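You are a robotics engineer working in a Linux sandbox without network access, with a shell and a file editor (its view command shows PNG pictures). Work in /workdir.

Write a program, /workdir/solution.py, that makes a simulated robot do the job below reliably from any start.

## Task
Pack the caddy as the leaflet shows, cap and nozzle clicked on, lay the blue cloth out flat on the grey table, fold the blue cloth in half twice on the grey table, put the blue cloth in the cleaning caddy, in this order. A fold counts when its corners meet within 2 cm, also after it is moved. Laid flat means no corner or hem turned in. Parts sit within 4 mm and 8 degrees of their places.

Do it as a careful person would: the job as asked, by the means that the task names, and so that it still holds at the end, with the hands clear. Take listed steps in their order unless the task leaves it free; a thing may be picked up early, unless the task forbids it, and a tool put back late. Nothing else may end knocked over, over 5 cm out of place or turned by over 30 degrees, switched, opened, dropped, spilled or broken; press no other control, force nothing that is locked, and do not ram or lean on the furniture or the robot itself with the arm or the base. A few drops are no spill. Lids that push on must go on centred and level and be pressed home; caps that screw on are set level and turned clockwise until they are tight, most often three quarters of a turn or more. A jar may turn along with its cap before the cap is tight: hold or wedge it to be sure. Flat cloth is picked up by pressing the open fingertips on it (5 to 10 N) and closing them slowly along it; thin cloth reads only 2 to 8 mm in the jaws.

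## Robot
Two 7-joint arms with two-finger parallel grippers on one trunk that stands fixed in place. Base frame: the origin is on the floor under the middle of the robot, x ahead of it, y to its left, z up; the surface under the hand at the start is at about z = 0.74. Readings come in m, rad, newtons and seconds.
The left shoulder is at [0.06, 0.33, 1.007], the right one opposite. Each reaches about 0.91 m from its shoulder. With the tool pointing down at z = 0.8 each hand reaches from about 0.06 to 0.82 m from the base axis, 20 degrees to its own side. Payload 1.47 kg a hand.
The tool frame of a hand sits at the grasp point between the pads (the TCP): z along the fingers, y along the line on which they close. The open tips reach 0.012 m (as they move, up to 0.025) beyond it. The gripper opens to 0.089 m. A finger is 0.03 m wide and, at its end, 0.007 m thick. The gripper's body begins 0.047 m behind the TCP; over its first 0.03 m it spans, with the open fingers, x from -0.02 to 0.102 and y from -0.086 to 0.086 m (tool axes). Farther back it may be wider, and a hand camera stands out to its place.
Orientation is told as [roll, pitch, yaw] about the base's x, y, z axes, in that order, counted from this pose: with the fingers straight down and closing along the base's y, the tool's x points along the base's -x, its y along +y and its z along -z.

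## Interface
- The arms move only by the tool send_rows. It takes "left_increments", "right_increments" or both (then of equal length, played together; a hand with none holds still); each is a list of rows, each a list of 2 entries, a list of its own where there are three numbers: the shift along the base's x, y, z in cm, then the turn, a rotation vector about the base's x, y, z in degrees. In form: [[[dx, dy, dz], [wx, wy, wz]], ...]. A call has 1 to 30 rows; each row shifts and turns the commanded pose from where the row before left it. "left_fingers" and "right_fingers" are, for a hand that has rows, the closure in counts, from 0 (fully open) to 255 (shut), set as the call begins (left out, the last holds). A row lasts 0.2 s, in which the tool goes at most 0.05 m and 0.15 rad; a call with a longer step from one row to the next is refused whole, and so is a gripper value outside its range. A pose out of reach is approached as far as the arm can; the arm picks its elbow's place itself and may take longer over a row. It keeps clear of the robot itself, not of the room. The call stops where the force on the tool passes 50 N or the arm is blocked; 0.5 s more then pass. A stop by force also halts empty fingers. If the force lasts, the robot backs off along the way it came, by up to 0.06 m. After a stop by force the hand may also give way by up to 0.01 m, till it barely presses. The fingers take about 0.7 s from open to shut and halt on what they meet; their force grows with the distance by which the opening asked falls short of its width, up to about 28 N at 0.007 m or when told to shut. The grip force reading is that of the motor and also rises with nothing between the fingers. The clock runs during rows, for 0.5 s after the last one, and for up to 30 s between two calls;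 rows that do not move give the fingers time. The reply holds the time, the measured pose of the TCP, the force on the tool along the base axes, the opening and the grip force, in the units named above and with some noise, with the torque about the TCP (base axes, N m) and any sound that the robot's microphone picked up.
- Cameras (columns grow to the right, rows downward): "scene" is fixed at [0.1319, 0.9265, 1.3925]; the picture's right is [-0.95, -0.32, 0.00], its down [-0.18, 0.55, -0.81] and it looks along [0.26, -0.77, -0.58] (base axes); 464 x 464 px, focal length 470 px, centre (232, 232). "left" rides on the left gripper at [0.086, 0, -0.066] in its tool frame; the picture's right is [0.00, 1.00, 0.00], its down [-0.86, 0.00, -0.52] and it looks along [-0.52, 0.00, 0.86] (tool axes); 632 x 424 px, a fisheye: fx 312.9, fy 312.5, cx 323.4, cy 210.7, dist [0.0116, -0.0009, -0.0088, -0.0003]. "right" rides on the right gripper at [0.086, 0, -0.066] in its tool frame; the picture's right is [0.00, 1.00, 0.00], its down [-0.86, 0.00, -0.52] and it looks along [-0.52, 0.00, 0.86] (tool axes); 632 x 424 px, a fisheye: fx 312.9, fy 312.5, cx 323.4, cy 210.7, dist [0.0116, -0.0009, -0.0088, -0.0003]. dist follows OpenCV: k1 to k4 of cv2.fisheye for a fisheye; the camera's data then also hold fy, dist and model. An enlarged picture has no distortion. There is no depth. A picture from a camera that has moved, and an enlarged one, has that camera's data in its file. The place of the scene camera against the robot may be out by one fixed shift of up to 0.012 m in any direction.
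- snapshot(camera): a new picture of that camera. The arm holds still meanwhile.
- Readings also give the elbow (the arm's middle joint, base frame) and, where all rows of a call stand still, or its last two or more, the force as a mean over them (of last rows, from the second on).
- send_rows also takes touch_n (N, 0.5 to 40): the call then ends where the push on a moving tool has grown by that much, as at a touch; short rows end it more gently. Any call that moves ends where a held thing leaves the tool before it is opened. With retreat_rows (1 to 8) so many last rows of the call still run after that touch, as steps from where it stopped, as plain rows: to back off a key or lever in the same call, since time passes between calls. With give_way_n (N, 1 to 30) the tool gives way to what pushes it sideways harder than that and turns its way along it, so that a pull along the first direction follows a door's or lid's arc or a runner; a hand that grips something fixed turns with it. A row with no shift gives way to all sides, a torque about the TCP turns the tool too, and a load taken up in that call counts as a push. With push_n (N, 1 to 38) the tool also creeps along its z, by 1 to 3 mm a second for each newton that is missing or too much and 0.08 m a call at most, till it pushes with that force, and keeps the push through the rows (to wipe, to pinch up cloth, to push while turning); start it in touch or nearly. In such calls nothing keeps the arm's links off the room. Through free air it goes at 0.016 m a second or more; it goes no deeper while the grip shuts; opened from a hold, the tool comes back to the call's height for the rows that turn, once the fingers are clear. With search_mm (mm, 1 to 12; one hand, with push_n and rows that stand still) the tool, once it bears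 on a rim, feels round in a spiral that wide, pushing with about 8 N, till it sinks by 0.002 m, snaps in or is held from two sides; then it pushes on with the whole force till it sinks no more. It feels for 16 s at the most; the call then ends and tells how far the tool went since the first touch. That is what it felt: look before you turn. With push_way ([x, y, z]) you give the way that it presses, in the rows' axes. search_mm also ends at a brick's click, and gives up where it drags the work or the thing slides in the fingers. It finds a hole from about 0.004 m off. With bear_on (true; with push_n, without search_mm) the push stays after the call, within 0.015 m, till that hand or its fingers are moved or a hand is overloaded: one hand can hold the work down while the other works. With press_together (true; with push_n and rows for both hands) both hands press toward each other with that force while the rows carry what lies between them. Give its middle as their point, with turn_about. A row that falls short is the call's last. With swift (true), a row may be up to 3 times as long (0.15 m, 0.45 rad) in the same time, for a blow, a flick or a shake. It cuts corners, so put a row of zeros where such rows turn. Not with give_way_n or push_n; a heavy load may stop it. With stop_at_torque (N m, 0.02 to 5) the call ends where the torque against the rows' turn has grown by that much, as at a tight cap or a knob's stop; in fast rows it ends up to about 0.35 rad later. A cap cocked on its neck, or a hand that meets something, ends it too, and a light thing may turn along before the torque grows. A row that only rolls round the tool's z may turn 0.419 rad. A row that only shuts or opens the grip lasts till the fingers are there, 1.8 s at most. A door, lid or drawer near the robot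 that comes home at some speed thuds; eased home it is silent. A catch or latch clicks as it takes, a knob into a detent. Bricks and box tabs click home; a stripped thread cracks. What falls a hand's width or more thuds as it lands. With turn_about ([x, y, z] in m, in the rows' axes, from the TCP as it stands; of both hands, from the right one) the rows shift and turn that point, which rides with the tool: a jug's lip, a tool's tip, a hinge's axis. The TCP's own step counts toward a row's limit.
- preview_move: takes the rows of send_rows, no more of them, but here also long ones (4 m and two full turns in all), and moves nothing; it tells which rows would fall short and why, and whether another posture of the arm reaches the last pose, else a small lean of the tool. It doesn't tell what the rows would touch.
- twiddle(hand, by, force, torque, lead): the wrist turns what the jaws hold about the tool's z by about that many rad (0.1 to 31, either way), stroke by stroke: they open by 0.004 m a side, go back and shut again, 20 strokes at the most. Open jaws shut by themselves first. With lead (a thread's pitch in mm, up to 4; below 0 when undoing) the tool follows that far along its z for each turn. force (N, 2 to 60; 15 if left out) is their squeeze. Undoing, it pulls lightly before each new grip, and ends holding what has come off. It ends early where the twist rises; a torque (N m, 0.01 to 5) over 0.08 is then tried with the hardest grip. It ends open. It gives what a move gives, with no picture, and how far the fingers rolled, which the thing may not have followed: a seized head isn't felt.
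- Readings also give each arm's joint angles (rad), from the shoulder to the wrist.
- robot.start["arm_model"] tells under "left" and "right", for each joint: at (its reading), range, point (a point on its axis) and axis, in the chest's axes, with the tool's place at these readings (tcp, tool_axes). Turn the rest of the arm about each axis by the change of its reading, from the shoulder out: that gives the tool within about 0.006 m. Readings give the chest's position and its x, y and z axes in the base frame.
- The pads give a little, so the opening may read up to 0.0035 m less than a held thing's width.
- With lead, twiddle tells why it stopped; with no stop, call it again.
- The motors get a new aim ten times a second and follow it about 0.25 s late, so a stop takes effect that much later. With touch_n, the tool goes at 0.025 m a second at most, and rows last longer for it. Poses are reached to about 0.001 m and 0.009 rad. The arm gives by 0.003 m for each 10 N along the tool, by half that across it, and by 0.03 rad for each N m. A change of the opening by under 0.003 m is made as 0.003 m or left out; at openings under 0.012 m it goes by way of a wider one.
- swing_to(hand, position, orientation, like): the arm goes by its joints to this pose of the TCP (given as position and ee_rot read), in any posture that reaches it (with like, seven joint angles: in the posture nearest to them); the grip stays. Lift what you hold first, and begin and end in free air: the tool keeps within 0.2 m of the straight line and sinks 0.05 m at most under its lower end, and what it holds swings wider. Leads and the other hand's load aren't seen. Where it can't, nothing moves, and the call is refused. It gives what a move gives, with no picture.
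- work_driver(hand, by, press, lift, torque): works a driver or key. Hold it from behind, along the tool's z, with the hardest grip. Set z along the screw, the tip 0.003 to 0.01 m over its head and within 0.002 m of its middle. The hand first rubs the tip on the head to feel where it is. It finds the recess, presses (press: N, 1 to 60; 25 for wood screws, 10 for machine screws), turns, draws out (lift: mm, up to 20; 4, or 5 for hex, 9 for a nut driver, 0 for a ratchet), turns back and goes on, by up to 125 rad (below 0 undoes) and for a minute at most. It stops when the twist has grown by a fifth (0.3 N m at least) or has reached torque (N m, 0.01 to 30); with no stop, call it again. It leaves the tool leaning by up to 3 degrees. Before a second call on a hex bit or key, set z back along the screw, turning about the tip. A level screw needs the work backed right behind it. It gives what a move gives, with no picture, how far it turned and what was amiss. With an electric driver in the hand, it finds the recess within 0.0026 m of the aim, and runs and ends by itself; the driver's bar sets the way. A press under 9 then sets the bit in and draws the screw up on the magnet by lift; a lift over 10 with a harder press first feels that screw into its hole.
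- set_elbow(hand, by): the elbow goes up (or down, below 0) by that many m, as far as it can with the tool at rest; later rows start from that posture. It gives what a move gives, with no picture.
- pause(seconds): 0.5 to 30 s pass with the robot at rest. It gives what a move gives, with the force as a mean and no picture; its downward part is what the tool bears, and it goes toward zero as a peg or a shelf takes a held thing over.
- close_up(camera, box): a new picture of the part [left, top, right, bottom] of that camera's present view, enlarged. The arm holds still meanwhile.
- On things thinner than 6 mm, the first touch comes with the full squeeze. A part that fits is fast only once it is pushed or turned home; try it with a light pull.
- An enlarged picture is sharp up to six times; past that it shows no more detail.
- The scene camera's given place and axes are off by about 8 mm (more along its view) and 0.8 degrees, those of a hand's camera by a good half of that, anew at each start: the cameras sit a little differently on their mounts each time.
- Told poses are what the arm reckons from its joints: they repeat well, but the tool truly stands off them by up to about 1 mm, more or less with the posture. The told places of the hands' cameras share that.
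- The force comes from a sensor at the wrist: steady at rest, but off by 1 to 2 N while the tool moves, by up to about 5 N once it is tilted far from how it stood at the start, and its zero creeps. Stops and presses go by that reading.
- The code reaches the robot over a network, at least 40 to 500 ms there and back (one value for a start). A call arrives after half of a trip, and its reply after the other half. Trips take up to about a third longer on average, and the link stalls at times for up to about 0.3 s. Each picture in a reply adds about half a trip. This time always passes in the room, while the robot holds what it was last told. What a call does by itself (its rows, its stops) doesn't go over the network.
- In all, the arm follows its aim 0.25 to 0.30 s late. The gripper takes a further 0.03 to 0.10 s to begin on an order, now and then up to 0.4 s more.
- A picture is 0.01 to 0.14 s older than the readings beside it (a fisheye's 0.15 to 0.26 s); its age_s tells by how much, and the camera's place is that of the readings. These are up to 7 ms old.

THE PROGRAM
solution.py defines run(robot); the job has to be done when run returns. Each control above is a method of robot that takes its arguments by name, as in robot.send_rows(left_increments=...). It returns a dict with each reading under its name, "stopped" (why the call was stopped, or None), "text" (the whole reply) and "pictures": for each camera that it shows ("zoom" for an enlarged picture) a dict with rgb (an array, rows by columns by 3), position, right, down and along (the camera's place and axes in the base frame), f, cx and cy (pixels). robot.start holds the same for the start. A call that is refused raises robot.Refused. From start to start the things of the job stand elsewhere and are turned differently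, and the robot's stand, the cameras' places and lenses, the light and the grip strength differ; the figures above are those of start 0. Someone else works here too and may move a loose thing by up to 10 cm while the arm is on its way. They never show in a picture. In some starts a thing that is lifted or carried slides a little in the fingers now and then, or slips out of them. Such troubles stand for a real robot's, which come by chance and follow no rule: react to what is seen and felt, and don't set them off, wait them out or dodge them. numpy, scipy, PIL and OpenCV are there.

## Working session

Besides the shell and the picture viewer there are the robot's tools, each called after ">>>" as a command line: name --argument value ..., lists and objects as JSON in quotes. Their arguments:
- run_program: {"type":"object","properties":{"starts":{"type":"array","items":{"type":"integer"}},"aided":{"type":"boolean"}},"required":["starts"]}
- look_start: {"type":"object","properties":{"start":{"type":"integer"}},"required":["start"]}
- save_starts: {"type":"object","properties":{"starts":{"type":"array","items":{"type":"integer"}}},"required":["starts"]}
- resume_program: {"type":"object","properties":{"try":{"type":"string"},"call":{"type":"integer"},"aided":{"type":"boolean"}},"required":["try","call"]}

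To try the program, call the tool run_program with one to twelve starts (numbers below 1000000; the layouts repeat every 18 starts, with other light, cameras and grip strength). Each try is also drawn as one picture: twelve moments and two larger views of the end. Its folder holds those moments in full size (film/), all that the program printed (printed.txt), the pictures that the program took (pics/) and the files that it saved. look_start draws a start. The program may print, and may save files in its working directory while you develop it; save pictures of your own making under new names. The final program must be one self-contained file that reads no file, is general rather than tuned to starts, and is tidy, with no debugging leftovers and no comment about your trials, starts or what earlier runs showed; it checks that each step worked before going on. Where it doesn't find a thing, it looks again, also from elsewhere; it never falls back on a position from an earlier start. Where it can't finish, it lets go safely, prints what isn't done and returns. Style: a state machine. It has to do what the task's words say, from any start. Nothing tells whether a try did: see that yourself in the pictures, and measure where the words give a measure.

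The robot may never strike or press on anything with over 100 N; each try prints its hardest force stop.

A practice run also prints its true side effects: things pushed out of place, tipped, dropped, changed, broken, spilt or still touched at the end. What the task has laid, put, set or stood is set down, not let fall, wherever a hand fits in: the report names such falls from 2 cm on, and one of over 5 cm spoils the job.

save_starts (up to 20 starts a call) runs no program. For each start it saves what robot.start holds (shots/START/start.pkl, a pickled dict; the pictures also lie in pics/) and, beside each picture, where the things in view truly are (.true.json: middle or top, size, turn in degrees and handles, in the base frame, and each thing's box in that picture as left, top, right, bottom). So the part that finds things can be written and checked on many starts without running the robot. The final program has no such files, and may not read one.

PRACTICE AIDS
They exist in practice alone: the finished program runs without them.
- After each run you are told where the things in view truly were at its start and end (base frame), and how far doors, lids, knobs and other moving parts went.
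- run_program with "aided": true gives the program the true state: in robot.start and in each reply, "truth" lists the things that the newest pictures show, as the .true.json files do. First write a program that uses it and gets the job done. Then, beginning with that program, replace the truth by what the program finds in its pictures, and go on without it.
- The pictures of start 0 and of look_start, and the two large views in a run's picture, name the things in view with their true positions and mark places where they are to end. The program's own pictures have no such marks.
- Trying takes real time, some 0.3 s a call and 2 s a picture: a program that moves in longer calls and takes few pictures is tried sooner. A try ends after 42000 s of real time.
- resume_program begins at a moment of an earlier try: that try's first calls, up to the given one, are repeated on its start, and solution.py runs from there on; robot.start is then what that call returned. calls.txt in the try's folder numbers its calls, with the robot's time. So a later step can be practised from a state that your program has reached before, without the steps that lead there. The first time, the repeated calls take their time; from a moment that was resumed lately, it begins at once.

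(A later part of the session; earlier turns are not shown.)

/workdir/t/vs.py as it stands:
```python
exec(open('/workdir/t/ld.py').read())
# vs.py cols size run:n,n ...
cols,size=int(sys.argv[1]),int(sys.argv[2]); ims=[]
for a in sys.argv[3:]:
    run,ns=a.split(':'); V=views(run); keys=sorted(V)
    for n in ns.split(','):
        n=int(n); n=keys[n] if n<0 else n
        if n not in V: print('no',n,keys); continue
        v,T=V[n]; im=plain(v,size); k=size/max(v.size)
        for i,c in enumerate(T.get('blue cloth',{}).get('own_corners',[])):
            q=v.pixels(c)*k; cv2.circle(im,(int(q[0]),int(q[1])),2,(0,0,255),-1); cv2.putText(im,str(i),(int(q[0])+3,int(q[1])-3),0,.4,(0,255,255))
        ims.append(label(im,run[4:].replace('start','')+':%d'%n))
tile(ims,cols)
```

>>> run_program --starts '[214,215,216,217,218,219,220,221,222,223,225,212]' --aided true

```text
start 214: the program ran to its end; ended at 180 s after 94 calls; force stops 0; side effects: none; picture: runs/070_start214/film.png
truly, at the start (base frame, m): cleaning caddy middle [0.447, -0.447, 0.755], turned 39.0 degrees; screen spray middle [0.449, 0.298, 0.811], turned -95.0 degrees; keyboard brush middle [0.387, 0.304, 0.802], turned -95.0 degrees; air blower middle [0.243, 0.428, 0.766], turned -8.0 degrees; spray cap middle [0.255, 0.278, 0.773], turned 152.0 degrees; blower nozzle middle [0.344, 0.345, 0.764], turned 89.0 degrees; blue cloth middle [0.454, -0.088, 0.761], its own corners [[0.472, 0.016, 0.741], [0.422, -0.083, 0.741], [0.406, -0.22, 0.741], [0.557, -0.029, 0.742]], 27% lying open; grey table top [0.595, -0.085, 0.74], turned 90.0 degrees; cleaning caddy top [0.469, -0.475, 0.745], turned 39.0 degrees; parts board middle [0.387, 0.304, 0.753], turned -95.0 degrees
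truly, at the end (base frame, m): cleaning caddy middle [0.447, -0.447, 0.755], turned 39.0 degrees; screen spray middle [0.449, 0.298, 0.811], turned -95.0 degrees; keyboard brush middle [0.387, 0.304, 0.802], turned -95.0 degrees; air blower middle [0.243, 0.428, 0.766], turned -8.0 degrees; spray cap middle [0.255, 0.278, 0.773], turned 152.0 degrees; blower nozzle middle [0.344, 0.345, 0.764], turned 89.0 degrees; blue cloth middle [0.479, -0.477, 0.749], its own corners [[0.597, -0.491, 0.748], [0.597, -0.484, 0.757], [0.594, -0.48, 0.759], [0.597, -0.491, 0.746]], 27% lying open; grey table top [0.595, -0.085, 0.74], turned 90.0 degrees; cleaning caddy top [0.469, -0.475, 0.745], turned 39.0 degrees; blue plug middle [0.482, -0.879, 0.746], turned 0.0 degrees
0 packed 5 done t=180 open 0.27 top 20 SPREAD xy 11 3d 17 [[1, -4, 2], [1, 3, 11],

start 215: the program ran to its end; ended at 186 s after 93 calls; force stops 0; side effects: none; picture: runs/070_start215/film.png
truly, at the start (base frame, m): cleaning caddy middle [0.434, -0.47, 0.755], turned 94.0 degrees; screen spray middle [0.387, 0.134, 0.758], turned -3.0 degrees; keyboard brush middle [0.375, 0.266, 0.802], turned -92.0 degrees; air blower middle [0.486, 0.373, 0.766], turned 166.0 degrees; spray cap middle [0.472, 0.245, 0.773], turned 160.0 degrees; blower nozzle middle [0.396, 0.301, 0.764], turned -120.0 degrees; blue cloth middle [0.444, -0.077, 0.762], its own corners [[0.463, 0.032, 0.741], [0.378, -0.064, 0.741], [0.397, -0.206, 0.741], [0.536, -0.008, 0.742]], 27% lying open; grey table top [0.595, -0.085, 0.74], turned 90.0 degrees; cleaning caddy top [0.47, -0.467, 0.745], turned 94.0 degrees; parts board middle [0.375, 0.266, 0.753], turned -92.0 degrees
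truly, at the end (base frame, m): cleaning caddy middle [0.434, -0.47, 0.755], turned 94.0 degrees; screen spray middle [0.387, 0.134, 0.758], turned -3.0 degrees; keyboard brush middle [0.375, 0.266, 0.802], turned -92.0 degrees; air blower middle [0.486, 0.373, 0.766], turned 166.0 degrees; spray cap middle [0.472, 0.245, 0.773], turned 160.0 degrees; blower nozzle middle [0.396, 0.301, 0.764], turned -120.0 degrees; blue cloth middle [0.487, -0.46, 0.749], its own corners [[0.559, -0.556, 0.748], [0.56, -0.553, 0.757], [0.564, -0.55, 0.758], [0.559, -0.552, 0.746]], 26% lying open; grey table top [0.595, -0.085, 0.74], turned 90.0 degrees; cleaning caddy top [0.47, -0.467, 0.745], turned 94.0 degrees; blue plug middle [0.482, -0.879, 0.746], turned 0.0 degrees
0 packed 5 done t=186 open 0.26 top 21 SPREAD xy 7 3d 13 [[-2, -3, 2], [-1, 0, 11]

start 216: the program ran to its end; ended at 237 s after 124 calls; force stops 0; side effects: none; picture: runs/070_start216/film.png
truly, at the start (base frame, m): cleaning caddy middle [0.472, -0.429, 0.755], turned 90.0 degrees; screen spray middle [0.522, 0.172, 0.758], turned -156.0 degrees; keyboard brush middle [0.402, 0.252, 0.802], turned -66.0 degrees; air blower middle [0.544, 0.315, 0.805], turned 124.0 degrees; spray cap middle [0.347, 0.208, 0.773], turned 173.0 degrees; blower nozzle middle [0.436, 0.308, 0.764], turned -93.0 degrees; blue cloth middle [0.446, -0.007, 0.761], its own corners [[0.474, 0.104, 0.741], [0.386, -0.002, 0.741], [0.39, -0.12, 0.741], [0.54, 0.032, 0.744]], 24% lying open; grey table top [0.595, -0.085, 0.74], turned 90.0 degrees; cleaning caddy top [0.508, -0.429, 0.745], turned 90.0 degrees; parts board middle [0.402, 0.252, 0.753], turned -66.0 degrees
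truly, at the end (base frame, m): cleaning caddy middle [0.472, -0.429, 0.755], turned 90.0 degrees; screen spray middle [0.522, 0.172, 0.758], turned -156.0 degrees; keyboard brush middle [0.402, 0.252, 0.802], turned -66.0 degrees; air blower middle [0.544, 0.315, 0.805], turned 124.0 degrees; spray cap middle [0.347, 0.208, 0.773], turned 173.0 degrees; blower nozzle middle [0.436, 0.308, 0.764], turned -93.0 degrees; blue cloth middle [0.532, -0.442, 0.749], its own corners [[0.605, -0.537, 0.748], [0.605, -0.534, 0.754], [0.609, -0.531, 0.759], [0.604, -0.532, 0.746]], 26% lying open; grey table top [0.595, -0.085, 0.74], turned 90.0 degrees; cleaning caddy top [0.508, -0.429, 0.745], turned 90.0 degrees; blue plug middle [0.482, -0.879, 0.746], turned 0.0 degrees
0 packed 5 done t=237 open 0.26 top 21 SPREAD xy 7 3d 13 [[-1, -3, 2], [-1, 0, 8],

start 217: the program ran to its end; ended at 229 s after 117 calls; force stops 0; side effects: none; picture: runs/070_start217/film.png
truly, at the start (base frame, m): cleaning caddy middle [0.453, -0.323, 0.755], turned -135.0 degrees; screen spray middle [0.612, 0.462, 0.759], turned 4.0 degrees; keyboard brush middle [0.486, 0.341, 0.802], turned -87.0 degrees; air blower middle [0.639, 0.314, 0.805], turned 128.0 degrees; spray cap middle [0.362, 0.298, 0.773], turned -163.0 degrees; blower nozzle middle [0.346, 0.393, 0.746], turned 98.0 degrees; blue cloth middle [0.441, 0.025, 0.761], its own corners [[0.445, 0.136, 0.741], [0.406, 0.023, 0.741], [0.403, -0.119, 0.741], [0.537, 0.071, 0.742]], 24% lying open; grey table top [0.595, 0.015, 0.74], turned 90.0 degrees; cleaning caddy top [0.427, -0.297, 0.745], turned -135.0 degrees; parts board middle [0.486, 0.341, 0.753], turned -87.0 degrees
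truly, at the end (base frame, m): cleaning caddy middle [0.453, -0.323, 0.755], turned -135.0 degrees; screen spray middle [0.612, 0.462, 0.759], turned 4.0 degrees; keyboard brush middle [0.486, 0.341, 0.802], turned -87.0 degrees; air blower middle [0.639, 0.314, 0.805], turned 128.0 degrees; spray cap middle [0.362, 0.298, 0.773], turned -163.0 degrees; blower nozzle middle [0.346, 0.393, 0.746], turned 98.0 degrees; blue cloth middle [0.415, -0.299, 0.748], its own corners [[0.295, -0.293, 0.749], [0.297, -0.296, 0.757], [0.297, -0.304, 0.755], [0.299, -0.302, 0.746]], 27% lying open; grey table top [0.595, 0.015, 0.74], turned 90.0 degrees; cleaning caddy top [0.427, -0.297, 0.745], turned -135.0 degrees; blue plug middle [0.482, -0.779, 0.746], turned 0.0 degrees; blue plug middle [0.534, -0.787, 0.746], turned 0.0 degrees
0 packed 5 done t=229 open 0.27 top 21 SPREAD xy 11 3d 12 [[-2, 6, 3], [0, 3, 11],

start 218: the program ran to its end; ended at 186 s after 97 calls; force stops 0; side effects: none; picture: runs/070_start218/film.png
truly, at the start (base frame, m): cleaning caddy middle [0.472, -0.366, 0.755], turned 159.0 degrees; screen spray middle [0.449, 0.275, 0.811], turned -51.0 degrees; keyboard brush middle [0.394, 0.294, 0.802], turned -82.0 degrees; air blower middle [0.515, 0.429, 0.766], turned -172.0 degrees; spray cap middle [0.215, 0.195, 0.755], turned 109.0 degrees; blower nozzle middle [0.335, 0.322, 0.764], turned 75.0 degrees; blue cloth middle [0.444, -0.023, 0.762], its own corners [[0.472, 0.076, 0.741], [0.383, -0.019, 0.741], [0.402, -0.145, 0.741], [0.524, 0.034, 0.741]], 24% lying open; grey table top [0.595, -0.085, 0.74], turned 90.0 degrees; cleaning caddy top [0.485, -0.333, 0.745], turned 159.0 degrees; parts board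 middle [0.394, 0.294, 0.753], turned -82.0 degrees
truly, at the end (base frame, m): cleaning caddy middle [0.472, -0.366, 0.755], turned 159.0 degrees; screen spray middle [0.449, 0.275, 0.811], turned -51.0 degrees; keyboard brush middle [0.394, 0.294, 0.802], turned -82.0 degrees; air blower middle [0.515, 0.429, 0.766], turned -172.0 degrees; spray cap middle [0.214, 0.195, 0.755], turned 108.0 degrees; blower nozzle middle [0.335, 0.322, 0.764], turned 75.0 degrees; blue cloth middle [0.493, -0.314, 0.749], its own corners [[0.608, -0.284, 0.748], [0.606, -0.279, 0.756], [0.604, -0.277, 0.756], [0.605, -0.284, 0.746]], 27% lying open; grey table top [0.595, -0.085, 0.74], turned 90.0 degrees; cleaning caddy top [0.485, -0.333, 0.745], turned 159.0 degrees
truly, parts that move: cardboard file first side low ear turns from 90 (shut) to 0 (open) degrees: 0 at the start, 0 to 0 on the way, 0 at the end
0 packed 5 done t=186 open 0.27 top 23 SPREAD xy 8 3d 12 [[2, -3, 2], [0, 2, 10],

start 219: the program ran to its end; ended at 246 s after 116 calls; force stops 0; side effects: none; picture: runs/070_start219/film.png
truly, at the start (base frame, m): cleaning caddy middle [0.467, -0.447, 0.755], turned 127.0 degrees; screen spray middle [0.473, 0.212, 0.811], turned 85.0 degrees; keyboard brush middle [0.42, 0.249, 0.802], turned -102.0 degrees; air blower middle [0.56, 0.236, 0.805], turned -67.0 degrees; spray cap middle [0.302, 0.248, 0.773], turned 34.0 degrees; blower nozzle middle [0.343, 0.19, 0.746], turned -178.0 degrees; blue cloth middle [0.359, -0.024, 0.76], its own corners [[0.404, 0.068, 0.741], [0.307, 0.009, 0.741], [0.276, -0.134, 0.741], [0.471, -0.032, 0.741]], 25% lying open; grey table top [0.595, -0.085, 0.74], turned 90.0 degrees; cleaning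 caddy top [0.496, -0.425, 0.745], turned 127.0 degrees; parts board middle [0.42, 0.249, 0.753], turned -102.0 degrees; caddy leaflet middle [0.838, -0.096, 0.873], turned -87.0 degrees
truly, at the end (base frame, m): cleaning caddy middle [0.467, -0.447, 0.755], turned 127.0 degrees; screen spray middle [0.473, 0.212, 0.811], turned 85.0 degrees; keyboard brush middle [0.42, 0.249, 0.802], turned -102.0 degrees; air blower middle [0.56, 0.236, 0.805], turned -67.0 degrees; spray cap middle [0.302, 0.248, 0.773], turned 34.0 degrees; blower nozzle middle [0.343, 0.19, 0.746], turned -178.0 degrees; blue cloth middle [0.513, -0.407, 0.749], its own corners [[0.625, -0.448, 0.748], [0.626, -0.444, 0.757], [0.623, -0.438, 0.758], [0.62, -0.444, 0.746]], 26% lying open; grey table top [0.595, -0.085, 0.74], turned 90.0 degrees; cleaning caddy top [0.496, -0.425, 0.745], turned 127.0 degrees; blue plug middle [0.482, -0.879, 0.746], turned 0.0 degrees
0 packed 5 done t=246 open 0.26 top 28 SPREAD xy 10 3d 14 [[2, -5, 2], [3, -1, 11]

start 220: the program ran to its end; ended at 312 s after 156 calls; force stops 0; side effects: none; picture: runs/070_start220/film.png
truly, at the start (base frame, m): cleaning caddy middle [0.435, -0.289, 0.755], turned 151.0 degrees; screen spray middle [0.458, 0.396, 0.811], turned -94.0 degrees; keyboard brush middle [0.396, 0.401, 0.802], turned -94.0 degrees; air blower middle [0.52, 0.287, 0.766], turned 3.0 degrees; spray cap middle [0.224, 0.464, 0.754], turned -156.0 degrees; blower nozzle middle [0.409, 0.352, 0.746], turned -78.0 degrees; blue cloth middle [0.41, 0.029, 0.763], its own corners [[0.447, 0.132, 0.741], [0.374, 0.061, 0.741], [0.345, -0.113, 0.741], [0.52, 0.069, 0.742]], 26% lying open; grey table top [0.595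, 0.015, 0.74], turned 90.0 degrees; cleaning caddy top [0.452, -0.257, 0.745], turned 151.0 degrees; parts board middle [0.396, 0.401, 0.753], turned -94.0 degrees
truly, at the end (base frame, m): cleaning caddy middle [0.435, -0.289, 0.755], turned 151.0 degrees; screen spray middle [0.457, 0.445, 0.811], turned -76.0 degrees; keyboard brush middle [0.396, 0.435, 0.802], turned -83.0 degrees; air blower middle [0.52, 0.287, 0.766], turned 3.0 degrees; spray cap middle [0.222, 0.467, 0.754], turned -153.0 degrees; blower nozzle middle [0.409, 0.352, 0.746], turned -78.0 degrees; blue cloth middle [0.466, -0.255, 0.749], its own corners [[0.578, -0.225, 0.748], [0.586, -0.234, 0.753], [0.579, -0.229, 0.753], [0.579, -0.226, 0.746]], 27% lying open; grey table top [0.595, 0.015, 0.74], turned 90.0 degrees; cleaning caddy top [0.452, -0.257, 0.745], turned 151.0 degrees; parts board middle [0.396, 0.435, 0.753], turned -83.0 degrees; blue plug middle [0.482, -0.779, 0.746], turned 0.0 degrees; blue plug middle [0.534, -0.787, 0.746], turned 0.0 degrees
truly, parts that move: cardboard file first side turns from 90 (shut) to 0 (open) degrees: -0 at the start, -0 to -0 on the way, -0 at the end; cardboard file low outer wall turns from 90 (shut) to 0 (open) degrees: 0 at the start, 0 to 0 on the way, 0 at the end; cardboard file low wall top turns from 90 (shut) to 0 (open) degrees: -0 at the start, -0 to -0 on the way, -0 at the end; cardboard file low inner wall turns from 90 (shut) to 0 (open) degrees: -0 at the start, -0 to -0 on the way, -0 at the end; cardboard file second side turns from 90 (shut) to 0 (open) degrees: -0 at the start, -0 to -0 on the way, -0 at the end
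0 packed 5 done t=312 open 0.27 top 23 SPREAD xy 12 3d 13 [[-3, 4, 2], [5, -6, 7],

start 221: the program ran to its end; ended at 193 s after 94 calls; force stops 0; side effects: none; picture: runs/070_start221/film.png
truly, at the start (base frame, m): cleaning caddy middle [0.417, -0.348, 0.755], turned 25.0 degrees; screen spray middle [0.561, 0.254, 0.758], turned -175.0 degrees; keyboard brush middle [0.393, 0.349, 0.802], turned -86.0 degrees; air blower middle [0.533, 0.464, 0.766], turned -2.0 degrees; spray cap middle [0.336, 0.379, 0.773], turned 66.0 degrees; blower nozzle middle [0.205, 0.307, 0.746], turned -29.0 degrees; blue cloth middle [0.45, 0.09, 0.759], its own corners [[0.491, 0.197, 0.741], [0.421, 0.1, 0.741], [0.368, -0.042, 0.741], [0.555, 0.11, 0.742]], 26% lying open; grey table top [0.595, 0.015, 0.74], turned 90.0 degrees; cleaning caddy top [0.432, -0.381, 0.745], turned 25.0 degrees; parts board middle [0.393, 0.349, 0.753], turned -86.0 degrees; teal t-shirt middle [0.813, -0.385, 0.776], its own corners (two of the hem, then the upper outer ends) [[0.734, -0.39, 0.745], [0.806, -0.382, 0.745], [0.862, -0.484, 0.745], [0.758, -0.309, 0.745]], the middle of its top edge [0.897, -0.408, 0.749], 20% lying open; returns basket middle [0.81, -0.395, 0.76], turned -90.0 degrees; caddy leaflet middle [0.865, 0.031, 0.873], turned -93.0 degrees
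truly, at the end (base frame, m): cleaning caddy middle [0.417, -0.348, 0.755], turned 25.0 degrees; screen spray middle [0.561, 0.254, 0.758], turned -175.0 degrees; keyboard brush middle [0.393, 0.349, 0.802], turned -86.0 degrees; air blower middle [0.533, 0.464, 0.766], turned -2.0 degrees; spray cap middle [0.336, 0.379, 0.773], turned 66.0 degrees; blower nozzle middle [0.205, 0.307, 0.746], turned -29.0 degrees; blue cloth middle [0.442, -0.383, 0.748], its own corners [[0.552, -0.43, 0.748], [0.552, -0.426, 0.757], [0.553, -0.42, 0.758], [0.55, -0.426, 0.746]], 26% lying open; grey table top [0.595, 0.015, 0.74], turned 90.0 degrees; cleaning caddy top [0.432, -0.381, 0.745], turned 25.0 degrees; blue plug middle [0.482, -0.779, 0.746], turned 0.0 degrees; blue plug middle [0.534, -0.787, 0.746], turned 0.0 degrees; parts board middle [0.393, 0.349, 0.753], turned -86.0 degrees
0 packed 5 done t=192 open 0.26 top 19 SPREAD xy 10 3d 14 [[0, -5, 2], [0, -1, 11]

start 222: the program ran to its end; ended at 213 s after 100 calls; force stops 0; side effects: none; picture: runs/070_start222/film.png
truly, at the start (base frame, m): cleaning caddy middle [0.459, -0.435, 0.755], turned -161.0 degrees; screen spray middle [0.577, 0.344, 0.811], turned 51.0 degrees; keyboard brush middle [0.483, 0.288, 0.802], turned -76.0 degrees; air blower middle [0.633, 0.223, 0.766], turned -168.0 degrees; spray cap middle [0.352, 0.328, 0.754], turned -169.0 degrees; blower nozzle middle [0.532, 0.311, 0.764], turned 124.0 degrees; blue cloth middle [0.413, -0.066, 0.761], its own corners [[0.434, 0.034, 0.741], [0.351, -0.059, 0.741], [0.374, -0.185, 0.741], [0.496, -0.016, 0.741]], 25% lying open; grey table top [0.595, -0.085, 0.74], turned 90.0 degrees; cleaning caddy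 top [0.447, -0.401, 0.745], turned -161.0 degrees; parts board middle [0.483, 0.288, 0.753], turned -76.0 degrees
truly, at the end (base frame, m): cleaning caddy middle [0.459, -0.435, 0.755], turned -161.0 degrees; screen spray middle [0.577, 0.344, 0.811], turned 51.0 degrees; keyboard brush middle [0.483, 0.288, 0.802], turned -76.0 degrees; air blower middle [0.633, 0.223, 0.766], turned -168.0 degrees; spray cap middle [0.352, 0.328, 0.754], turned -169.0 degrees; blower nozzle middle [0.532, 0.311, 0.764], turned 124.0 degrees; blue cloth middle [0.435, -0.396, 0.749], its own corners [[0.327, -0.344, 0.748], [0.328, -0.35, 0.756], [0.328, -0.356, 0.757], [0.33, -0.347, 0.746]], 27% lying open; grey table top [0.595, -0.085, 0.74], turned 90.0 degrees; cleaning caddy top [0.447, -0.401, 0.745], turned -161.0 degrees; blue plug middle [0.482, -0.879, 0.746], turned 0.0 degrees
0 packed 5 done t=213 open 0.27 top 22 SPREAD xy 12 3d 15 [[-1, 5, 2], [0, -1, 10]

start 223: the program ran to its end; ended at 176 s after 94 calls; force stops 0; side effects: none; picture: runs/070_start223/film.png
truly, at the start (base frame, m): cleaning caddy middle [0.426, -0.499, 0.755], turned 35.0 degrees; screen spray middle [0.435, 0.359, 0.811], turned 170.0 degrees; keyboard brush middle [0.53, 0.314, 0.802], turned -101.0 degrees; air blower middle [0.678, 0.253, 0.805], turned 65.0 degrees; spray cap middle [0.376, 0.33, 0.773], turned -13.0 degrees; blower nozzle middle [0.601, 0.265, 0.764], turned 72.0 degrees; blue cloth middle [0.484, -0.026, 0.759], its own corners [[0.514, 0.082, 0.741], [0.456, -0.024, 0.741], [0.409, -0.156, 0.741], [0.592, 0.017, 0.744]], 27% lying open; grey table top [0.595, -0.085, 0.74], turned 90.0 degrees; cleaning caddy top [0.447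, -0.529, 0.745], turned 35.0 degrees; parts board middle [0.53, 0.314, 0.753], turned -101.0 degrees
truly, at the end (base frame, m): cleaning caddy middle [0.426, -0.499, 0.755], turned 35.0 degrees; screen spray middle [0.435, 0.359, 0.811], turned 170.0 degrees; keyboard brush middle [0.53, 0.314, 0.802], turned -101.0 degrees; air blower middle [0.678, 0.253, 0.805], turned 65.0 degrees; spray cap middle [0.376, 0.33, 0.773], turned -13.0 degrees; blower nozzle middle [0.601, 0.265, 0.764], turned 72.0 degrees; blue cloth middle [0.454, -0.529, 0.749], its own corners [[0.575, -0.548, 0.748], [0.569, -0.54, 0.758], [0.567, -0.534, 0.762], [0.57, -0.546, 0.746]], 27% lying open; grey table top [0.595, -0.085, 0.74], turned 90.0 degrees; cleaning caddy top [0.447, -0.529, 0.745], turned 35.0 degrees; blue plug middle [0.482, -0.879, 0.746], turned 0.0 degrees
truly, parts that move: cardboard file first side turns from 90 (shut) to 0 (open) degrees: -0 at the start, -0 to -0 on the way, -0 at the end; cardboard file second side turns from 90 (shut) to 0 (open) degrees: -0 at the start, -0 to -0 on the way, -0 at the end
0 packed 5 done t=176 open 0.27 top 27 SPREAD xy 16 3d 21 [[5, -6, 2], [-1, 2, 12]

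start 225: the program ran to its end; ended at 178 s after 94 calls; force stops 0; side effects: none; picture: runs/070_start225/film.png
truly, at the start (base frame, m): cleaning caddy middle [0.485, -0.422, 0.755], turned 75.0 degrees; screen spray middle [0.331, 0.294, 0.811], turned 116.0 degrees; keyboard brush middle [0.457, 0.334, 0.802], turned -73.0 degrees; air blower middle [0.541, 0.243, 0.766], turned 60.0 degrees; spray cap middle [0.413, 0.25, 0.754], turned -163.0 degrees; blower nozzle middle [0.553, 0.427, 0.754], turned 178.0 degrees; blue cloth middle [0.418, 0.067, 0.762], its own corners [[0.452, 0.169, 0.741], [0.358, 0.083, 0.741], [0.358, -0.044, 0.741], [0.514, 0.126, 0.742]], 25% lying open; grey table top [0.595, -0.035, 0.74], turned 90.0 degrees; cleaning caddy top [0.52, -0.432, 0.745], turned 75.0 degrees; parts board middle [0.457, 0.334, 0.753], turned -73.0 degrees
truly, at the end (base frame, m): cleaning caddy middle [0.485, -0.422, 0.755], turned 75.0 degrees; screen spray middle [0.331, 0.294, 0.811], turned 116.0 degrees; keyboard brush middle [0.457, 0.334, 0.802], turned -73.0 degrees; air blower middle [0.541, 0.243, 0.766], turned 60.0 degrees; spray cap middle [0.413, 0.25, 0.754], turned -163.0 degrees; blower nozzle middle [0.553, 0.427, 0.754], turned 178.0 degrees; blue cloth middle [0.532, -0.428, 0.749], its own corners [[0.633, -0.367, 0.749], [0.63, -0.363, 0.757], [0.628, -0.362, 0.761], [0.632, -0.366, 0.746]], 26% lying open; grey table top [0.595, -0.035, 0.74], turned 90.0 degrees; cleaning caddy top [0.52, -0.432, 0.745], turned 75.0 degrees; blue plug middle [0.482, -0.829, 0.746], turned 0.0 degrees
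0 packed 5 done t=178 open 0.26 top 22 SPREAD xy 7 3d 16 [[2, -2, 3], [-1, 2, 11],

start 212: the program ran to its end; ended at 154 s after 81 calls; force stops 0; side effects: none; picture: runs/070_start212/film.png
truly, at the start (base frame, m): cleaning caddy middle [0.457, -0.304, 0.755], turned 121.0 degrees; screen spray middle [0.438, 0.257, 0.758], turned 174.0 degrees; keyboard brush middle [0.421, 0.372, 0.802], turned -98.0 degrees; air blower middle [0.562, 0.317, 0.805], turned -147.0 degrees; spray cap middle [0.478, 0.438, 0.754], turned 126.0 degrees; blower nozzle middle [0.553, 0.422, 0.746], turned 152.0 degrees; blue cloth middle [0.391, 0.142, 0.757], its own corners [[0.431, 0.231, 0.741], [0.338, 0.173, 0.741], [0.301, 0.052, 0.741], [0.519, 0.174, 0.744]], 29% lying open; grey table top [0.595, 0.015, 0.74], turned 90.0 degrees; cleaning caddy top [0.488, -0.285, 0.745], turned 121.0 degrees; parts board middle [0.421, 0.372, 0.753], turned -98.0 degrees
truly, at the end (base frame, m): cleaning caddy middle [0.457, -0.304, 0.755], turned 121.0 degrees; screen spray middle [0.438, 0.257, 0.758], turned 174.0 degrees; keyboard brush middle [0.431, 0.405, 0.802], turned -109.0 degrees; air blower middle [0.559, 0.324, 0.805], turned -158.0 degrees; spray cap middle [0.482, 0.451, 0.754], turned 135.0 degrees; blower nozzle middle [0.557, 0.43, 0.746], turned 156.0 degrees; blue cloth middle [0.458, 0.034, 0.743], its own corners [[0.32, 0.068, 0.741], [0.323, -0.155, 0.741], [0.667, -0.095, 0.741], [0.567, 0.203, 0.741]], 85% lying open; grey table top [0.595, 0.015, 0.74], turned 90.0 degrees; cleaning caddy top [0.488, -0.285, 0.745], turned 121.0 degrees; parts board middle [0.431, 0.405, 0.753], turned -109.0 degrees
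truly, parts that move: cardboard file first side turns from 90 (shut) to 0 (open) degrees: -0 at the start, -0 to -0 on the way, -0 at the end; cardboard file second side turns from 90 (shut) to 0 (open) degrees: -0 at the start, -0 to -0 on the way, -0 at the end
GIVEUP dev limit
0 packed 1 done t=150 open 0.85 top 25 C [[320, 68, 1], [323, -155, 1], [667, -95,
```

```bash
cd /workdir; python3 t/cs.py 070; python3 t/sp2.py 70 v | cut -c1-150; python3 t/f6.py 70 v; grep -h stray runs/070_start223/log.txt; grep -v "holds\|confirm\|slab" runs/070_start212/log.txt | cut -c1-210 | tail -42
```

```text
070_212 . . T . T L226 . D . D . D
070_214 . T L325 F1[0 1 -1|3 -3 -2] g7.1/7.1 F2(7,14) END(11,17)
070_215 . T L321 F1[5 1 -1|2 -8 -2] g9.6/6.4 F2(7,14) END(7,13)
070_216 . T L249 F1[5 6 0|6 -8 -2] F1[5 6 0|3 -9 -2] F1[6 6 0|3 -8 -2] g8.0/4.8 F2(10,17) END(7,13)
070_217 . D . D . T L323 F1[8 0 -1|1 -5 -2] g6.6/6.2 F2(9,13) END(11,12)
070_218 . T L259 F1[7 1 -1|3 -4 -2] g7.1/7.7 F2(9,13) END(8,12)
070_219 . T L257 . T L320 F1[5 -1 -1|2 1 -1] g7.7/8.0 F2(8,15) END(10,14)
070_220 . . T L216 . T L318 F1[4 5 0|1 1 -1] F1[3 4 0|-1 -1 -1] g8.1/5.6 F2(14,18) F2(12,15) END(12,13)
070_221 . T L318 F1[7 5 0|3 -5 -2] g7.7/7.7 F2(9,14) END(10,14)
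070_222 . T L239 F1[5 4 0|2 -7 -2] g7.7/7.3 F2(9,16) END(12,15)
070_223 . T L320 F1[3 8 0|1 -4 -2] g7.7/6.6 F2(12,16) END(16,21)
070_225 . T L319 F1[4 1 -1|3 -7 -2] g7.5/6.5 F2(7,14) END(7,16)
070 214 7.1/7.1 |0,1,2 -1,3,10 -5,5,12 |1,1,1 0,2,10 -3,4,12 |0,0,2 -5,4,11 -10,5,13 | 11 17
070 215 9.6/6.4 |5,3,2 5,0,12 2,6,13 |5,4,1 6,2,11 2,8,12 |4,0,2 1,1,11 -2,5,12 | 7 13
070 216 8.0/4.8 |4,8,1 4,2,5 -2,10,14 |2,9,1 4,3,5 -1,10,14 |5,1,2 2,1,8 -1,5,13 | 7 13
070 217 6.6/6.2 |8,3,1 3,5,9 8,4,10 |8,2,1 4,5,9 8,3,10 |9,-3,3 0,3,9 6,-3,11 | 11 12
070 218 7.1/7.7 |6,4,1 8,6,9 4,8,9 |5,4,1 6,6,9 4,9,9 |3,1,2 -1,5,10 -4,6,10 | 8 12
070 219 7.7/8.0 |5,2,2 5,6,12 0,4,15 |4,0,2 5,5,14 1,4,16 |6,2,2 4,5,11 -4,7,12 | 10 14
070 220 8.1/5.6 |0,0,2 7,6,10 11,5,10 |0,-2,2 8,-1,10 11,-13,15 |-1,0,2 2,-3,7 10,-4,7 | 12 13
070 221 7.7/7.7 |6,7,2 7,5,11 3,9,11 |6,6,2 6,4,10 3,8,11 |4,0,2 1,2,11 -5,6,12 | 10 14
070 222 7.7/7.3 |5,6,1 4,4,13 -1,9,14 |3,6,2 4,4,13 0,9,14 |4,2,2 -2,3,10 -8,5,11 | 12 15
070 223 7.7/6.6 |2,9,1 -6,11,11 -3,7,12 |2,9,1 -6,10,11 -3,7,12 |5,3,2 -11,5,16 -5,3,12 | 16 21
070 225 7.5/6.5 |4,2,2 3,5,8 4,6,13 |3,2,1 3,4,8 4,6,12 |1,-1,3 -3,2,11 -5,3,15 | 7 16
11
fold mean [ 3.9  4.   1.5  3.6  4.8 10.   1.7  6.6 12.1] sd [2.4 2.8 0.5 3.8 2.5 2.1 4.7 1.9 1.8]
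edge mean [ 3.4  3.7  1.4  3.9  4.  10.   2.2  4.9 12.5] sd [2.2 3.3 0.5 3.6 2.7 2.3 4.1 6.1 2. ]
end mean [ 3.6  0.4  2.2 -1.2  2.5 10.5 -2.5  3.3 11.6] sd [2.8 1.6 0.4 4.1 2.4 2.2 5.7 3.5 1.9]
delta 0 1 mean [-0.5 -0.3 -0.2  0.3 -0.8  0.   0.4 -1.7  0.4] sd [0.8 1.  0.6 0.8 2.1 0.7 0.8 5.3 1.6]
delta 1 2 mean [ 0.2 -3.3  0.8 -5.1 -1.5  0.5 -4.7 -1.6 -0.8] sd [1.8 3.  0.7 1.7 1.7 2.5 3.  4.  2.9]
070 214 7.1 7.1 | low v 5 6 6 6 6 | low u -8 -1 2 2 2 | held-tcp v -2 13 13 13 | rel v -5 1 3 3 u -43 -3 -3
070 215 9.6 6.4 | low v 0 1 1 1 1 | low u 0 2 5 5 5 | held-tcp v 0 12 12 13 | rel v -1 1 1 1 u -40 1 1
070 216 8.0 4.8 | low v 4 4 5 5 5 | low u -5 -3 -2 -2 -2 | held-tcp v -7 11 10 10 | rel v -5 0 2 2 u -43 -1 -1
070 217 6.6 6.2 | low v 0 0 1 1 1 | low u -4 0 2 2 2 | held-tcp v -1 15 15 14 | rel v 3 3 3 3 u -40 2 2
070 218 7.1 7.7 | low v 2 3 4 4 4 | low u -4 2 3 3 3 | held-tcp v -3 14 14 15 | rel v 2 4 5 5 u -39 3 3
070 219 7.7 8.0 | low v 2 2 1 2 2 | low u -5 0 4 4 4 | held-tcp v -4 15 15 15 | rel v 2 4 4 4 u -42 0 0
070 220 8.1 5.6 | low v 3 4 4 4 4 | low u -6 -3 -2 0 0 | held-tcp v -3 17 16 16 | rel v 2 4 5 5 u -41 8 8
070 221 7.7 7.7 | low v 1 1 1 1 1 | low u -2 -2 1 0 0 | held-tcp v -2 11 12 12 | rel v 0 2 4 4 u -40 2 2
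070 222 7.7 7.3 | low v 3 4 4 4 4 | low u -5 2 5 4 4 | held-tcp v -3 12 13 12 | rel v -1 2 3 3 u -43 -1 -1
070 223 7.7 6.6 | low v 0 0 -2 -1 -1 | low u 0 1 7 7 7 | held-tcp v -1 14 14 13 | rel v 4 4 4 4 u -44 -5 -5
070 225 7.5 6.5 | low v -1 -1 -1 0 0 | low u -5 2 4 4 4 | held-tcp v -4 14 14 14 | rel v 2 4 4 4 u -44 1 1
11
[[   0.     0.   -16.3   -2.7 -349.8    0. ]
 [  -4.2    1.7   -1.5   13.5 -312.    -4.2]
 [  -0.     2.3   -0.9   13.4  -92.8    0.2]
 [   2.6    2.1   -1.    13.4  -41.7    2.7]
 [   2.7    2.2  -28.6   14.4    0.8    3.7]
 [   2.7    2.2  -28.6  -45.4    0.8    3.7]]
[[0.  0.  1.7 2.  2.2 0. ]
 [2.2 1.9 0.4 1.7 2.1 2.2]
 [1.9 2.  0.5 1.5 2.2 2.8]
 [2.5 2.2 0.6 1.6 1.7 1.4]
 [2.4 2.1 3.  1.5 3.3 1. ]
 [2.4 2.1 3.4 1.4 3.3 1. ]]
      stray 3.9
      stray -1.0
      stray 2.7
      calib right [-6.6  1.6  8.7] [ 0.42 -0.24  0.27] [156.0961 152.2475 127.0536]
      parts nozzle s0.57 [0.5552 0.4222 0.7459] t100.0 ERR[ 2.2  0.2 -0.1] T100 | brush s0.48 [0.4216 0.3722 0.802 ] t0.0 ERR[0.6 0.2 0. ] T0 | blower s0.83 [0.564  0.316  0.8055] t0.0 ERR[ 2.  -1.   0.5] T0 | 
      parts nozzle s0.68 [0.5532 0.4223 0.7459] t100.0 ERR[ 0.2  0.3 -0.1] T100 | brush s0.48 [0.4216 0.3722 0.802 ] t0.0 ERR[0.6 0.2 0. ] T0 | blower s0.87 [0.5685 0.3158 0.7875] t0.0 ERR[  6.5  -1.2 -17.5] T0
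#16 t=21.7 real=56 NEXT_PART  | l [0.3806 0.3306 1.059 ] gap 88.8
#16 t=22 real=56 AFTER_PACKING gaps 88.8 88.8 apart 730 open 0.29 top 64 C [[431, 231, 1], [338, 173, 1], [301, 52, 1], [519, 174, 4]]
#16 t=22 real=56 FIND_CORNERS gaps 88.8 88.8 apart 730 open 0.29 top 64 C [[431, 231, 1], [338, 173, 1], [301, 52, 1], [519, 174, 4]]
#19 t=33 real=78 WIDEN_GAP gaps 88.8 88.8 apart 299 open 0.29 top 64 C [[431, 231, 1], [338, 173, 1], [301, 52, 1], [519, 174, 4]]
#24 t=51 real=96 FIND_CORNERS gaps 0.0 88.8 apart 980 open 0.29 top 64 C [[431, 231, 1], [338, 173, 1], [301, 52, 1], [519, 174, 4]]
      choose take_hem [('l', 'C3[-2 -1] s0.57', ''), ('r', 'C2[-1 -1] s0.69', '')] out 12 [460  40] #29 top 0.65/1 C3 C2; 0.44/1 C3 --; 0.42/1 C3 --;
#29 t=57 real=115 TAKE_HEM gaps 88.8 88.8 apart 299 open 0.29 top 64 C [[431, 231, 1], [338, 173, 1], [301, 52, 1], [519, 174, 4]]
      pinch left C3[-1  2] s0.05 #31
      pinch right C2[ 1 -1] s0.01 #32
      square None  56 C [[432, 232, 1], [339, 175, 1], [302, 10, 1], [514, 172, 1]] #38
      pinch right None #38
#40 t=80 real=198 FIND_CORNERS gaps 50.4 49.9 apart 256 open 0.34 top 57 C [[432, 232, 1], [339, 175, 1], [309, 4, 1], [553, 179, 1]]
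      choose take_hem [('r', 'C2[ 0 -1] s0.88', ''), ('l', '-- s0.38', 'P')] out 12 [460  40] #45 top 0.44/1 -- C2; 0.43/1 -- C2; 0.41/1 -- C2;
#45 t=84 real=211 TAKE_HEM gaps 88.8 88.8 apart 299 open 0.34 top 57 C [[432, 232, 1], [339, 175, 1], [309, 4, 1], [553, 179, 1]]
      pinch right C2[ 1 -1] s0.43 #47
      pinch left -- s-0.05 #48
#51 t=98 real=242 HANG_CLOTH gaps 3.6 2.4 apart 200 open 0.33 top 52 C [[435, 229, 1], [340, 176, 1], [313, 20, 1], [574, 166, 1]]
   #53 send_rows STOP stopped in row 1 (right hand): the force on the tool changed by as much as was asked; the commanded pose now l
#53 t=104 real=291 DRAW_OUT gaps 2.4 2.4 apart 226 open 0.10 top 370 C [[223, 163, 27], [246, -109, 33], [258, -137, 352], [264, 126, 345]]
#55 t=110 real=331 CHECK_FLAT gaps 49.7 49.9 apart 222 open 0.85 top 25 C [[320, 68, 1], [323, -155, 1], [667, -95, 1], [567, 203, 1]]
      quad len [352 273 350 343] dents [23  9  6  6] tips [26 12  7  4] ['--', '--', 'C1[ 0 -6]', 'C2[ 0 -1]'] #58
#58 t=116 real=339 FIND_CORNERS gaps 88.8 88.8 apart 338 open 0.85 top 25 C [[320, 68, 1], [323, -155, 1], [667, -95, 1], [567, 203, 1]]
      choose draw_clear [('l', 'C1[-2  0] s0.25', '')] out -180 [490  55] #63 top 0.55/-1 C1 C2; 0.52/1 C2 C1; 0.48/1 C2 --;
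#63 t=120 real=351 DRAW_CLEAR gaps 88.8 88.8 apart 301 open 0.85 top 25 C [[320, 68, 1], [323, -155, 1], [667, -95, 1], [567, 203, 1]]
   #64 send_rows TEXT left hand out of reach, approached as far as the arm can: row 9 (row 9: the arm would meet the other arm; short by 0.031 m and 0.035 rad)
      NOT ARRIVED left [93.9 98.9 63.7] q [ 0.237  0.161  0.555  2.037 -0.086  0.848  0.829] want [1.0318 0.3621 0.0001 1.891  0.0001 0.8886 1.0516]
   #66 send_rows TEXT left hand out of reach, approached as far as the arm can: row 3 (row 3: the arm would meet the other arm; short by 0.038 m and 0.035 rad)
      NOT ARRIVED left [119.8  45.3  32. ] q [ 0.134  0.534  0.792  1.731 -0.393  1.     1.065] want [1.0318 0.3621 0.0001 1.891  0.0001 0.8886 1.0516]
#67 t=131 real=359 FIND_CORNERS gaps 19.2 88.8 apart 205 open 0.85 top 25 C [[320, 68, 1], [323, -155, 1], [667, -95, 1], [567, 203, 1]]
      choose draw_clear [('l', 'C1[-2  0] s0.26', '')] out -180 [490  55] #72 top 0.66/1 C2 C1; 0.57/-1 C1 C2; 0.47/1 C2 --;
#72 t=134 real=371 DRAW_CLEAR gaps 88.8 88.8 apart 300 open 0.85 top 25 C [[320, 68, 1], [323, -155, 1], [667, -95, 1], [567, 203, 1]]
   #73 send_rows TEXT left hand out of reach, approached as far as the arm can: row 8 (row 8: the arm would meet the other arm; short by 0.005 m and 0.0 rad)
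      NOT ARRIVED left [ 94.5 100.5  64.5] q [ 0.223  0.154  0.562  2.044 -0.07   0.843  0.806] want [1.0321 0.3611 0.0001 1.8924 0.0001 0.8882 1.0512]
   #75 send_rows TEXT left hand out of reach, approached as far as the arm can: row 3 (row 3: the arm would meet the other arm; short by 0.038 m and 0.035 rad)
      NOT ARRIVED left [120.8  47.   31.9] q [ 0.073  0.559  0.867  1.74  -0.447  1.004  1.098] want [1.0321 0.3611 0.0001 1.8924 0.0001 0.8882 1.0512]
#76 t=147 real=380 FIND_CORNERS gaps 19.9 88.8 apart 203 open 0.85 top 25 C [[320, 68, 1], [323, -155, 1], [667, -95, 1], [567, 203, 1]]
      choose draw_clear [('l', 'C1[-2  0] s0.25', '')] out -180 [490  55] #81 top 0.62/1 C2 C1; 0.56/-1 C1 C2; 0.47/1 C2 --;
#81 t=150 real=392 DRAW_CLEAR gaps 88.8 88.8 apart 298 open 0.85 top 25 C [[320, 68, 1], [323, -155, 1], [667, -95, 1], [567, 203, 1]]
GIVEUP dev limit
```

```bash
cd /workdir && grep -v "confirm\|slab" runs/070_start220/log.txt | cut -c1-230 | sed -n '/CHECK_FIRST_FOLD/,$p' | head -60; python3 t/vs.py 4 360 070_start220:$(grep overhang runs/070_start220/log.txt | grep -o '#[0-9]*' | tr -d '#' | paste -sd,)
```

```text
#78 t=151 real=494 CHECK_FIRST_FOLD gaps 49.9 49.9 apart 312 open 0.52 top 12 MISS 6 1 [4 5 0] [ 1  1 -1]
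      quad len [357 178 356 176] dents [2 1 1 0] tips [3 4 2 3] ['--', '--', 'C0[-3  0]', 'C2[ 1 -1]'] #81
#81 t=157 real=502 SECOND_FOLD gaps 88.7 88.7 apart 374 open 0.52 top 12 MISS 6 1 [4 5 0] [ 1  1 -1]
      stray -0.0
      holds [('l', 8.1, 0.7667), ('r', 12.1, 0.7668)]
#90 t=174 real=570 CHECK_FIRST_FOLD gaps 50.5 49.9 apart 128 open 0.51 top 12 MISS 4 1 [3 4 0] [-1 -1 -1]
      quad len [178 357 176 355] dents [1 1 0 2] tips [4 4 1 3] ['--', 'C0[-4 -1]', 'C2[1 0]', '--'] #93
#93 t=180 real=577 SECOND_FOLD gaps 88.7 88.7 apart 372 open 0.51 top 12 MISS 4 1 [3 4 0] [-1 -1 -1]
      stray -1.8
      holds [('l', 8.1, 0.767), ('r', 5.6, 0.7667)]
#100 t=195 real=630 CLOSE_SECOND_FOLD gaps 8.1 5.6 apart 125 open 0.46 top 20 MISS 5 2 [3 4 0] [ 0  0 -2]
      stray 2.4
      stray -3.0
#105 t=203 real=681 CHECK_SECOND_FOLD gaps 30.1 30.4 apart 247 open 0.27 top 23 SPREAD xy 14 3d 18 [[3, -1, 1], [-7, -2, 12], [-2, -3, 12], [6, 5, 0]] at [275  12 741]
      quad len [184 181 182 180] dents [4 2 1 2] tips [3 5 1 2] ['--', '--', 'C1[-4 -2]', '--'] #108
#108 t=209 real=689 PUSH_TO_EDGE gaps 88.7 88.7 apart 386 open 0.27 top 23 SPREAD xy 14 3d 18 [[3, -1, 1], [-7, -2, 12], [-2, -3, 12], [6, 5, 0]] at [275  12 741]
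      overhang [218  10] expected [205  15] tip [ 0 29  0] C [[227, 13, 742], [217, 11, 753], [222, 10, 753], [230, 18, 741]] #114
      overhang [178  13] expected [181  14] tip [ 0 25  0] C [[191, 15, 742], [181, 14, 753], [186, 12, 753], [194, 20, 741]] #116
#116 t=225 real=723 TAKE_FOLDED gaps 88.7 80.0 apart 160 open 0.26 top 29 SPREAD xy 14 3d 18 [[3, 0, 1], [-7, -1, 12], [-2, -3, 12], [6, 5, 0]] at [188  15 741]
      holds [('r', 3.7, 0.8371)]
#126 t=241 real=821 LEAVE_EDGE gaps 88.7 40.3 apart 227 open 0.27 top 22 SPREAD xy 12 3d 15 [[5, 2, 2], [-7, -1, 10], [-3, -2, 10], [5, 2, 0]] at [182  13 740]
#127 t=244 real=824 CHECK_SECOND_FOLD gaps 88.7 40.3 apart 266 open 0.27 top 22 SPREAD xy 12 3d 15 [[5, 2, 2], [-7, -1, 10], [-3, -2, 10], [5, 2, 0]] at [182  13 740]
      quad len [181 180 180 181] dents [7 1 1 1] tips [2 7 2 1] ['--', '--', 'C1[-5 -2]', '--'] #131
#131 t=253 real=834 PUSH_TO_EDGE gaps 88.7 88.7 apart 403 open 0.27 top 22 SPREAD xy 12 3d 15 [[5, 2, 2], [-7, -1, 10], [-3, -2, 10], [5, 2, 0]] at [182  13 740]
      overhang [177  11] expected [170  10] tip [-1 21  1] C [[187, 17, 742], [179, 30, 755], [179, 18, 750], [187, 15, 740]] #137
#137 t=268 real=857 TAKE_FOLDED gaps 88.7 80.0 apart 159 open 0.26 top 25 SPREAD xy 17 3d 22 [[4, -3, 2], [-4, 10, 15], [-4, -2, 10], [4, -5, 0]] at [183  20 740]
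      holds [('r', 4.3, 0.8374)]
#145 t=279 real=931 HOIST_FOLDED gaps 88.7 4.3 apart 158 open 0.20 top 109 SPREAD xy 12 3d 19 [[4, 0, 2], [-7, 1, 15], [-2, -2, 13], [5, 2, 0]] at [225  30 835]
#147 t=286 real=971 STOW_FOLDED gaps 88.7 4.3 apart 316 open 0.09 top 425 SPREAD xy 5 3d 18 [[0, 1, 2], [-1, 1, 18], [2, -2, 14], [-1, 2, 0]] at [ 313   30 1147]
      stow way 16 own [-1. -1.] cam 106 ease 0.30
      holds [('r', 4.3, 1.1497)]
#152 t=300 real=1055 CHECK_STOWED gaps 88.7 35.3 apart 618 open 0.27 top 23 SPREAD xy 12 3d 13 [[-3, 4, 2], [5, -6, 7], [-2, -1, 7], [-2, 3, 0]] at [ 580 -228  746]
#154 t=305 real=1060 FINISH gaps 88.7 88.7 apart 587 open 0.27 top 23 SPREAD xy 12 3d 13 [[-3, 4, 2], [5, -6, 7], [-2, -1, 7], [-2, 3, 0]] at [ 580 -228  746]
```

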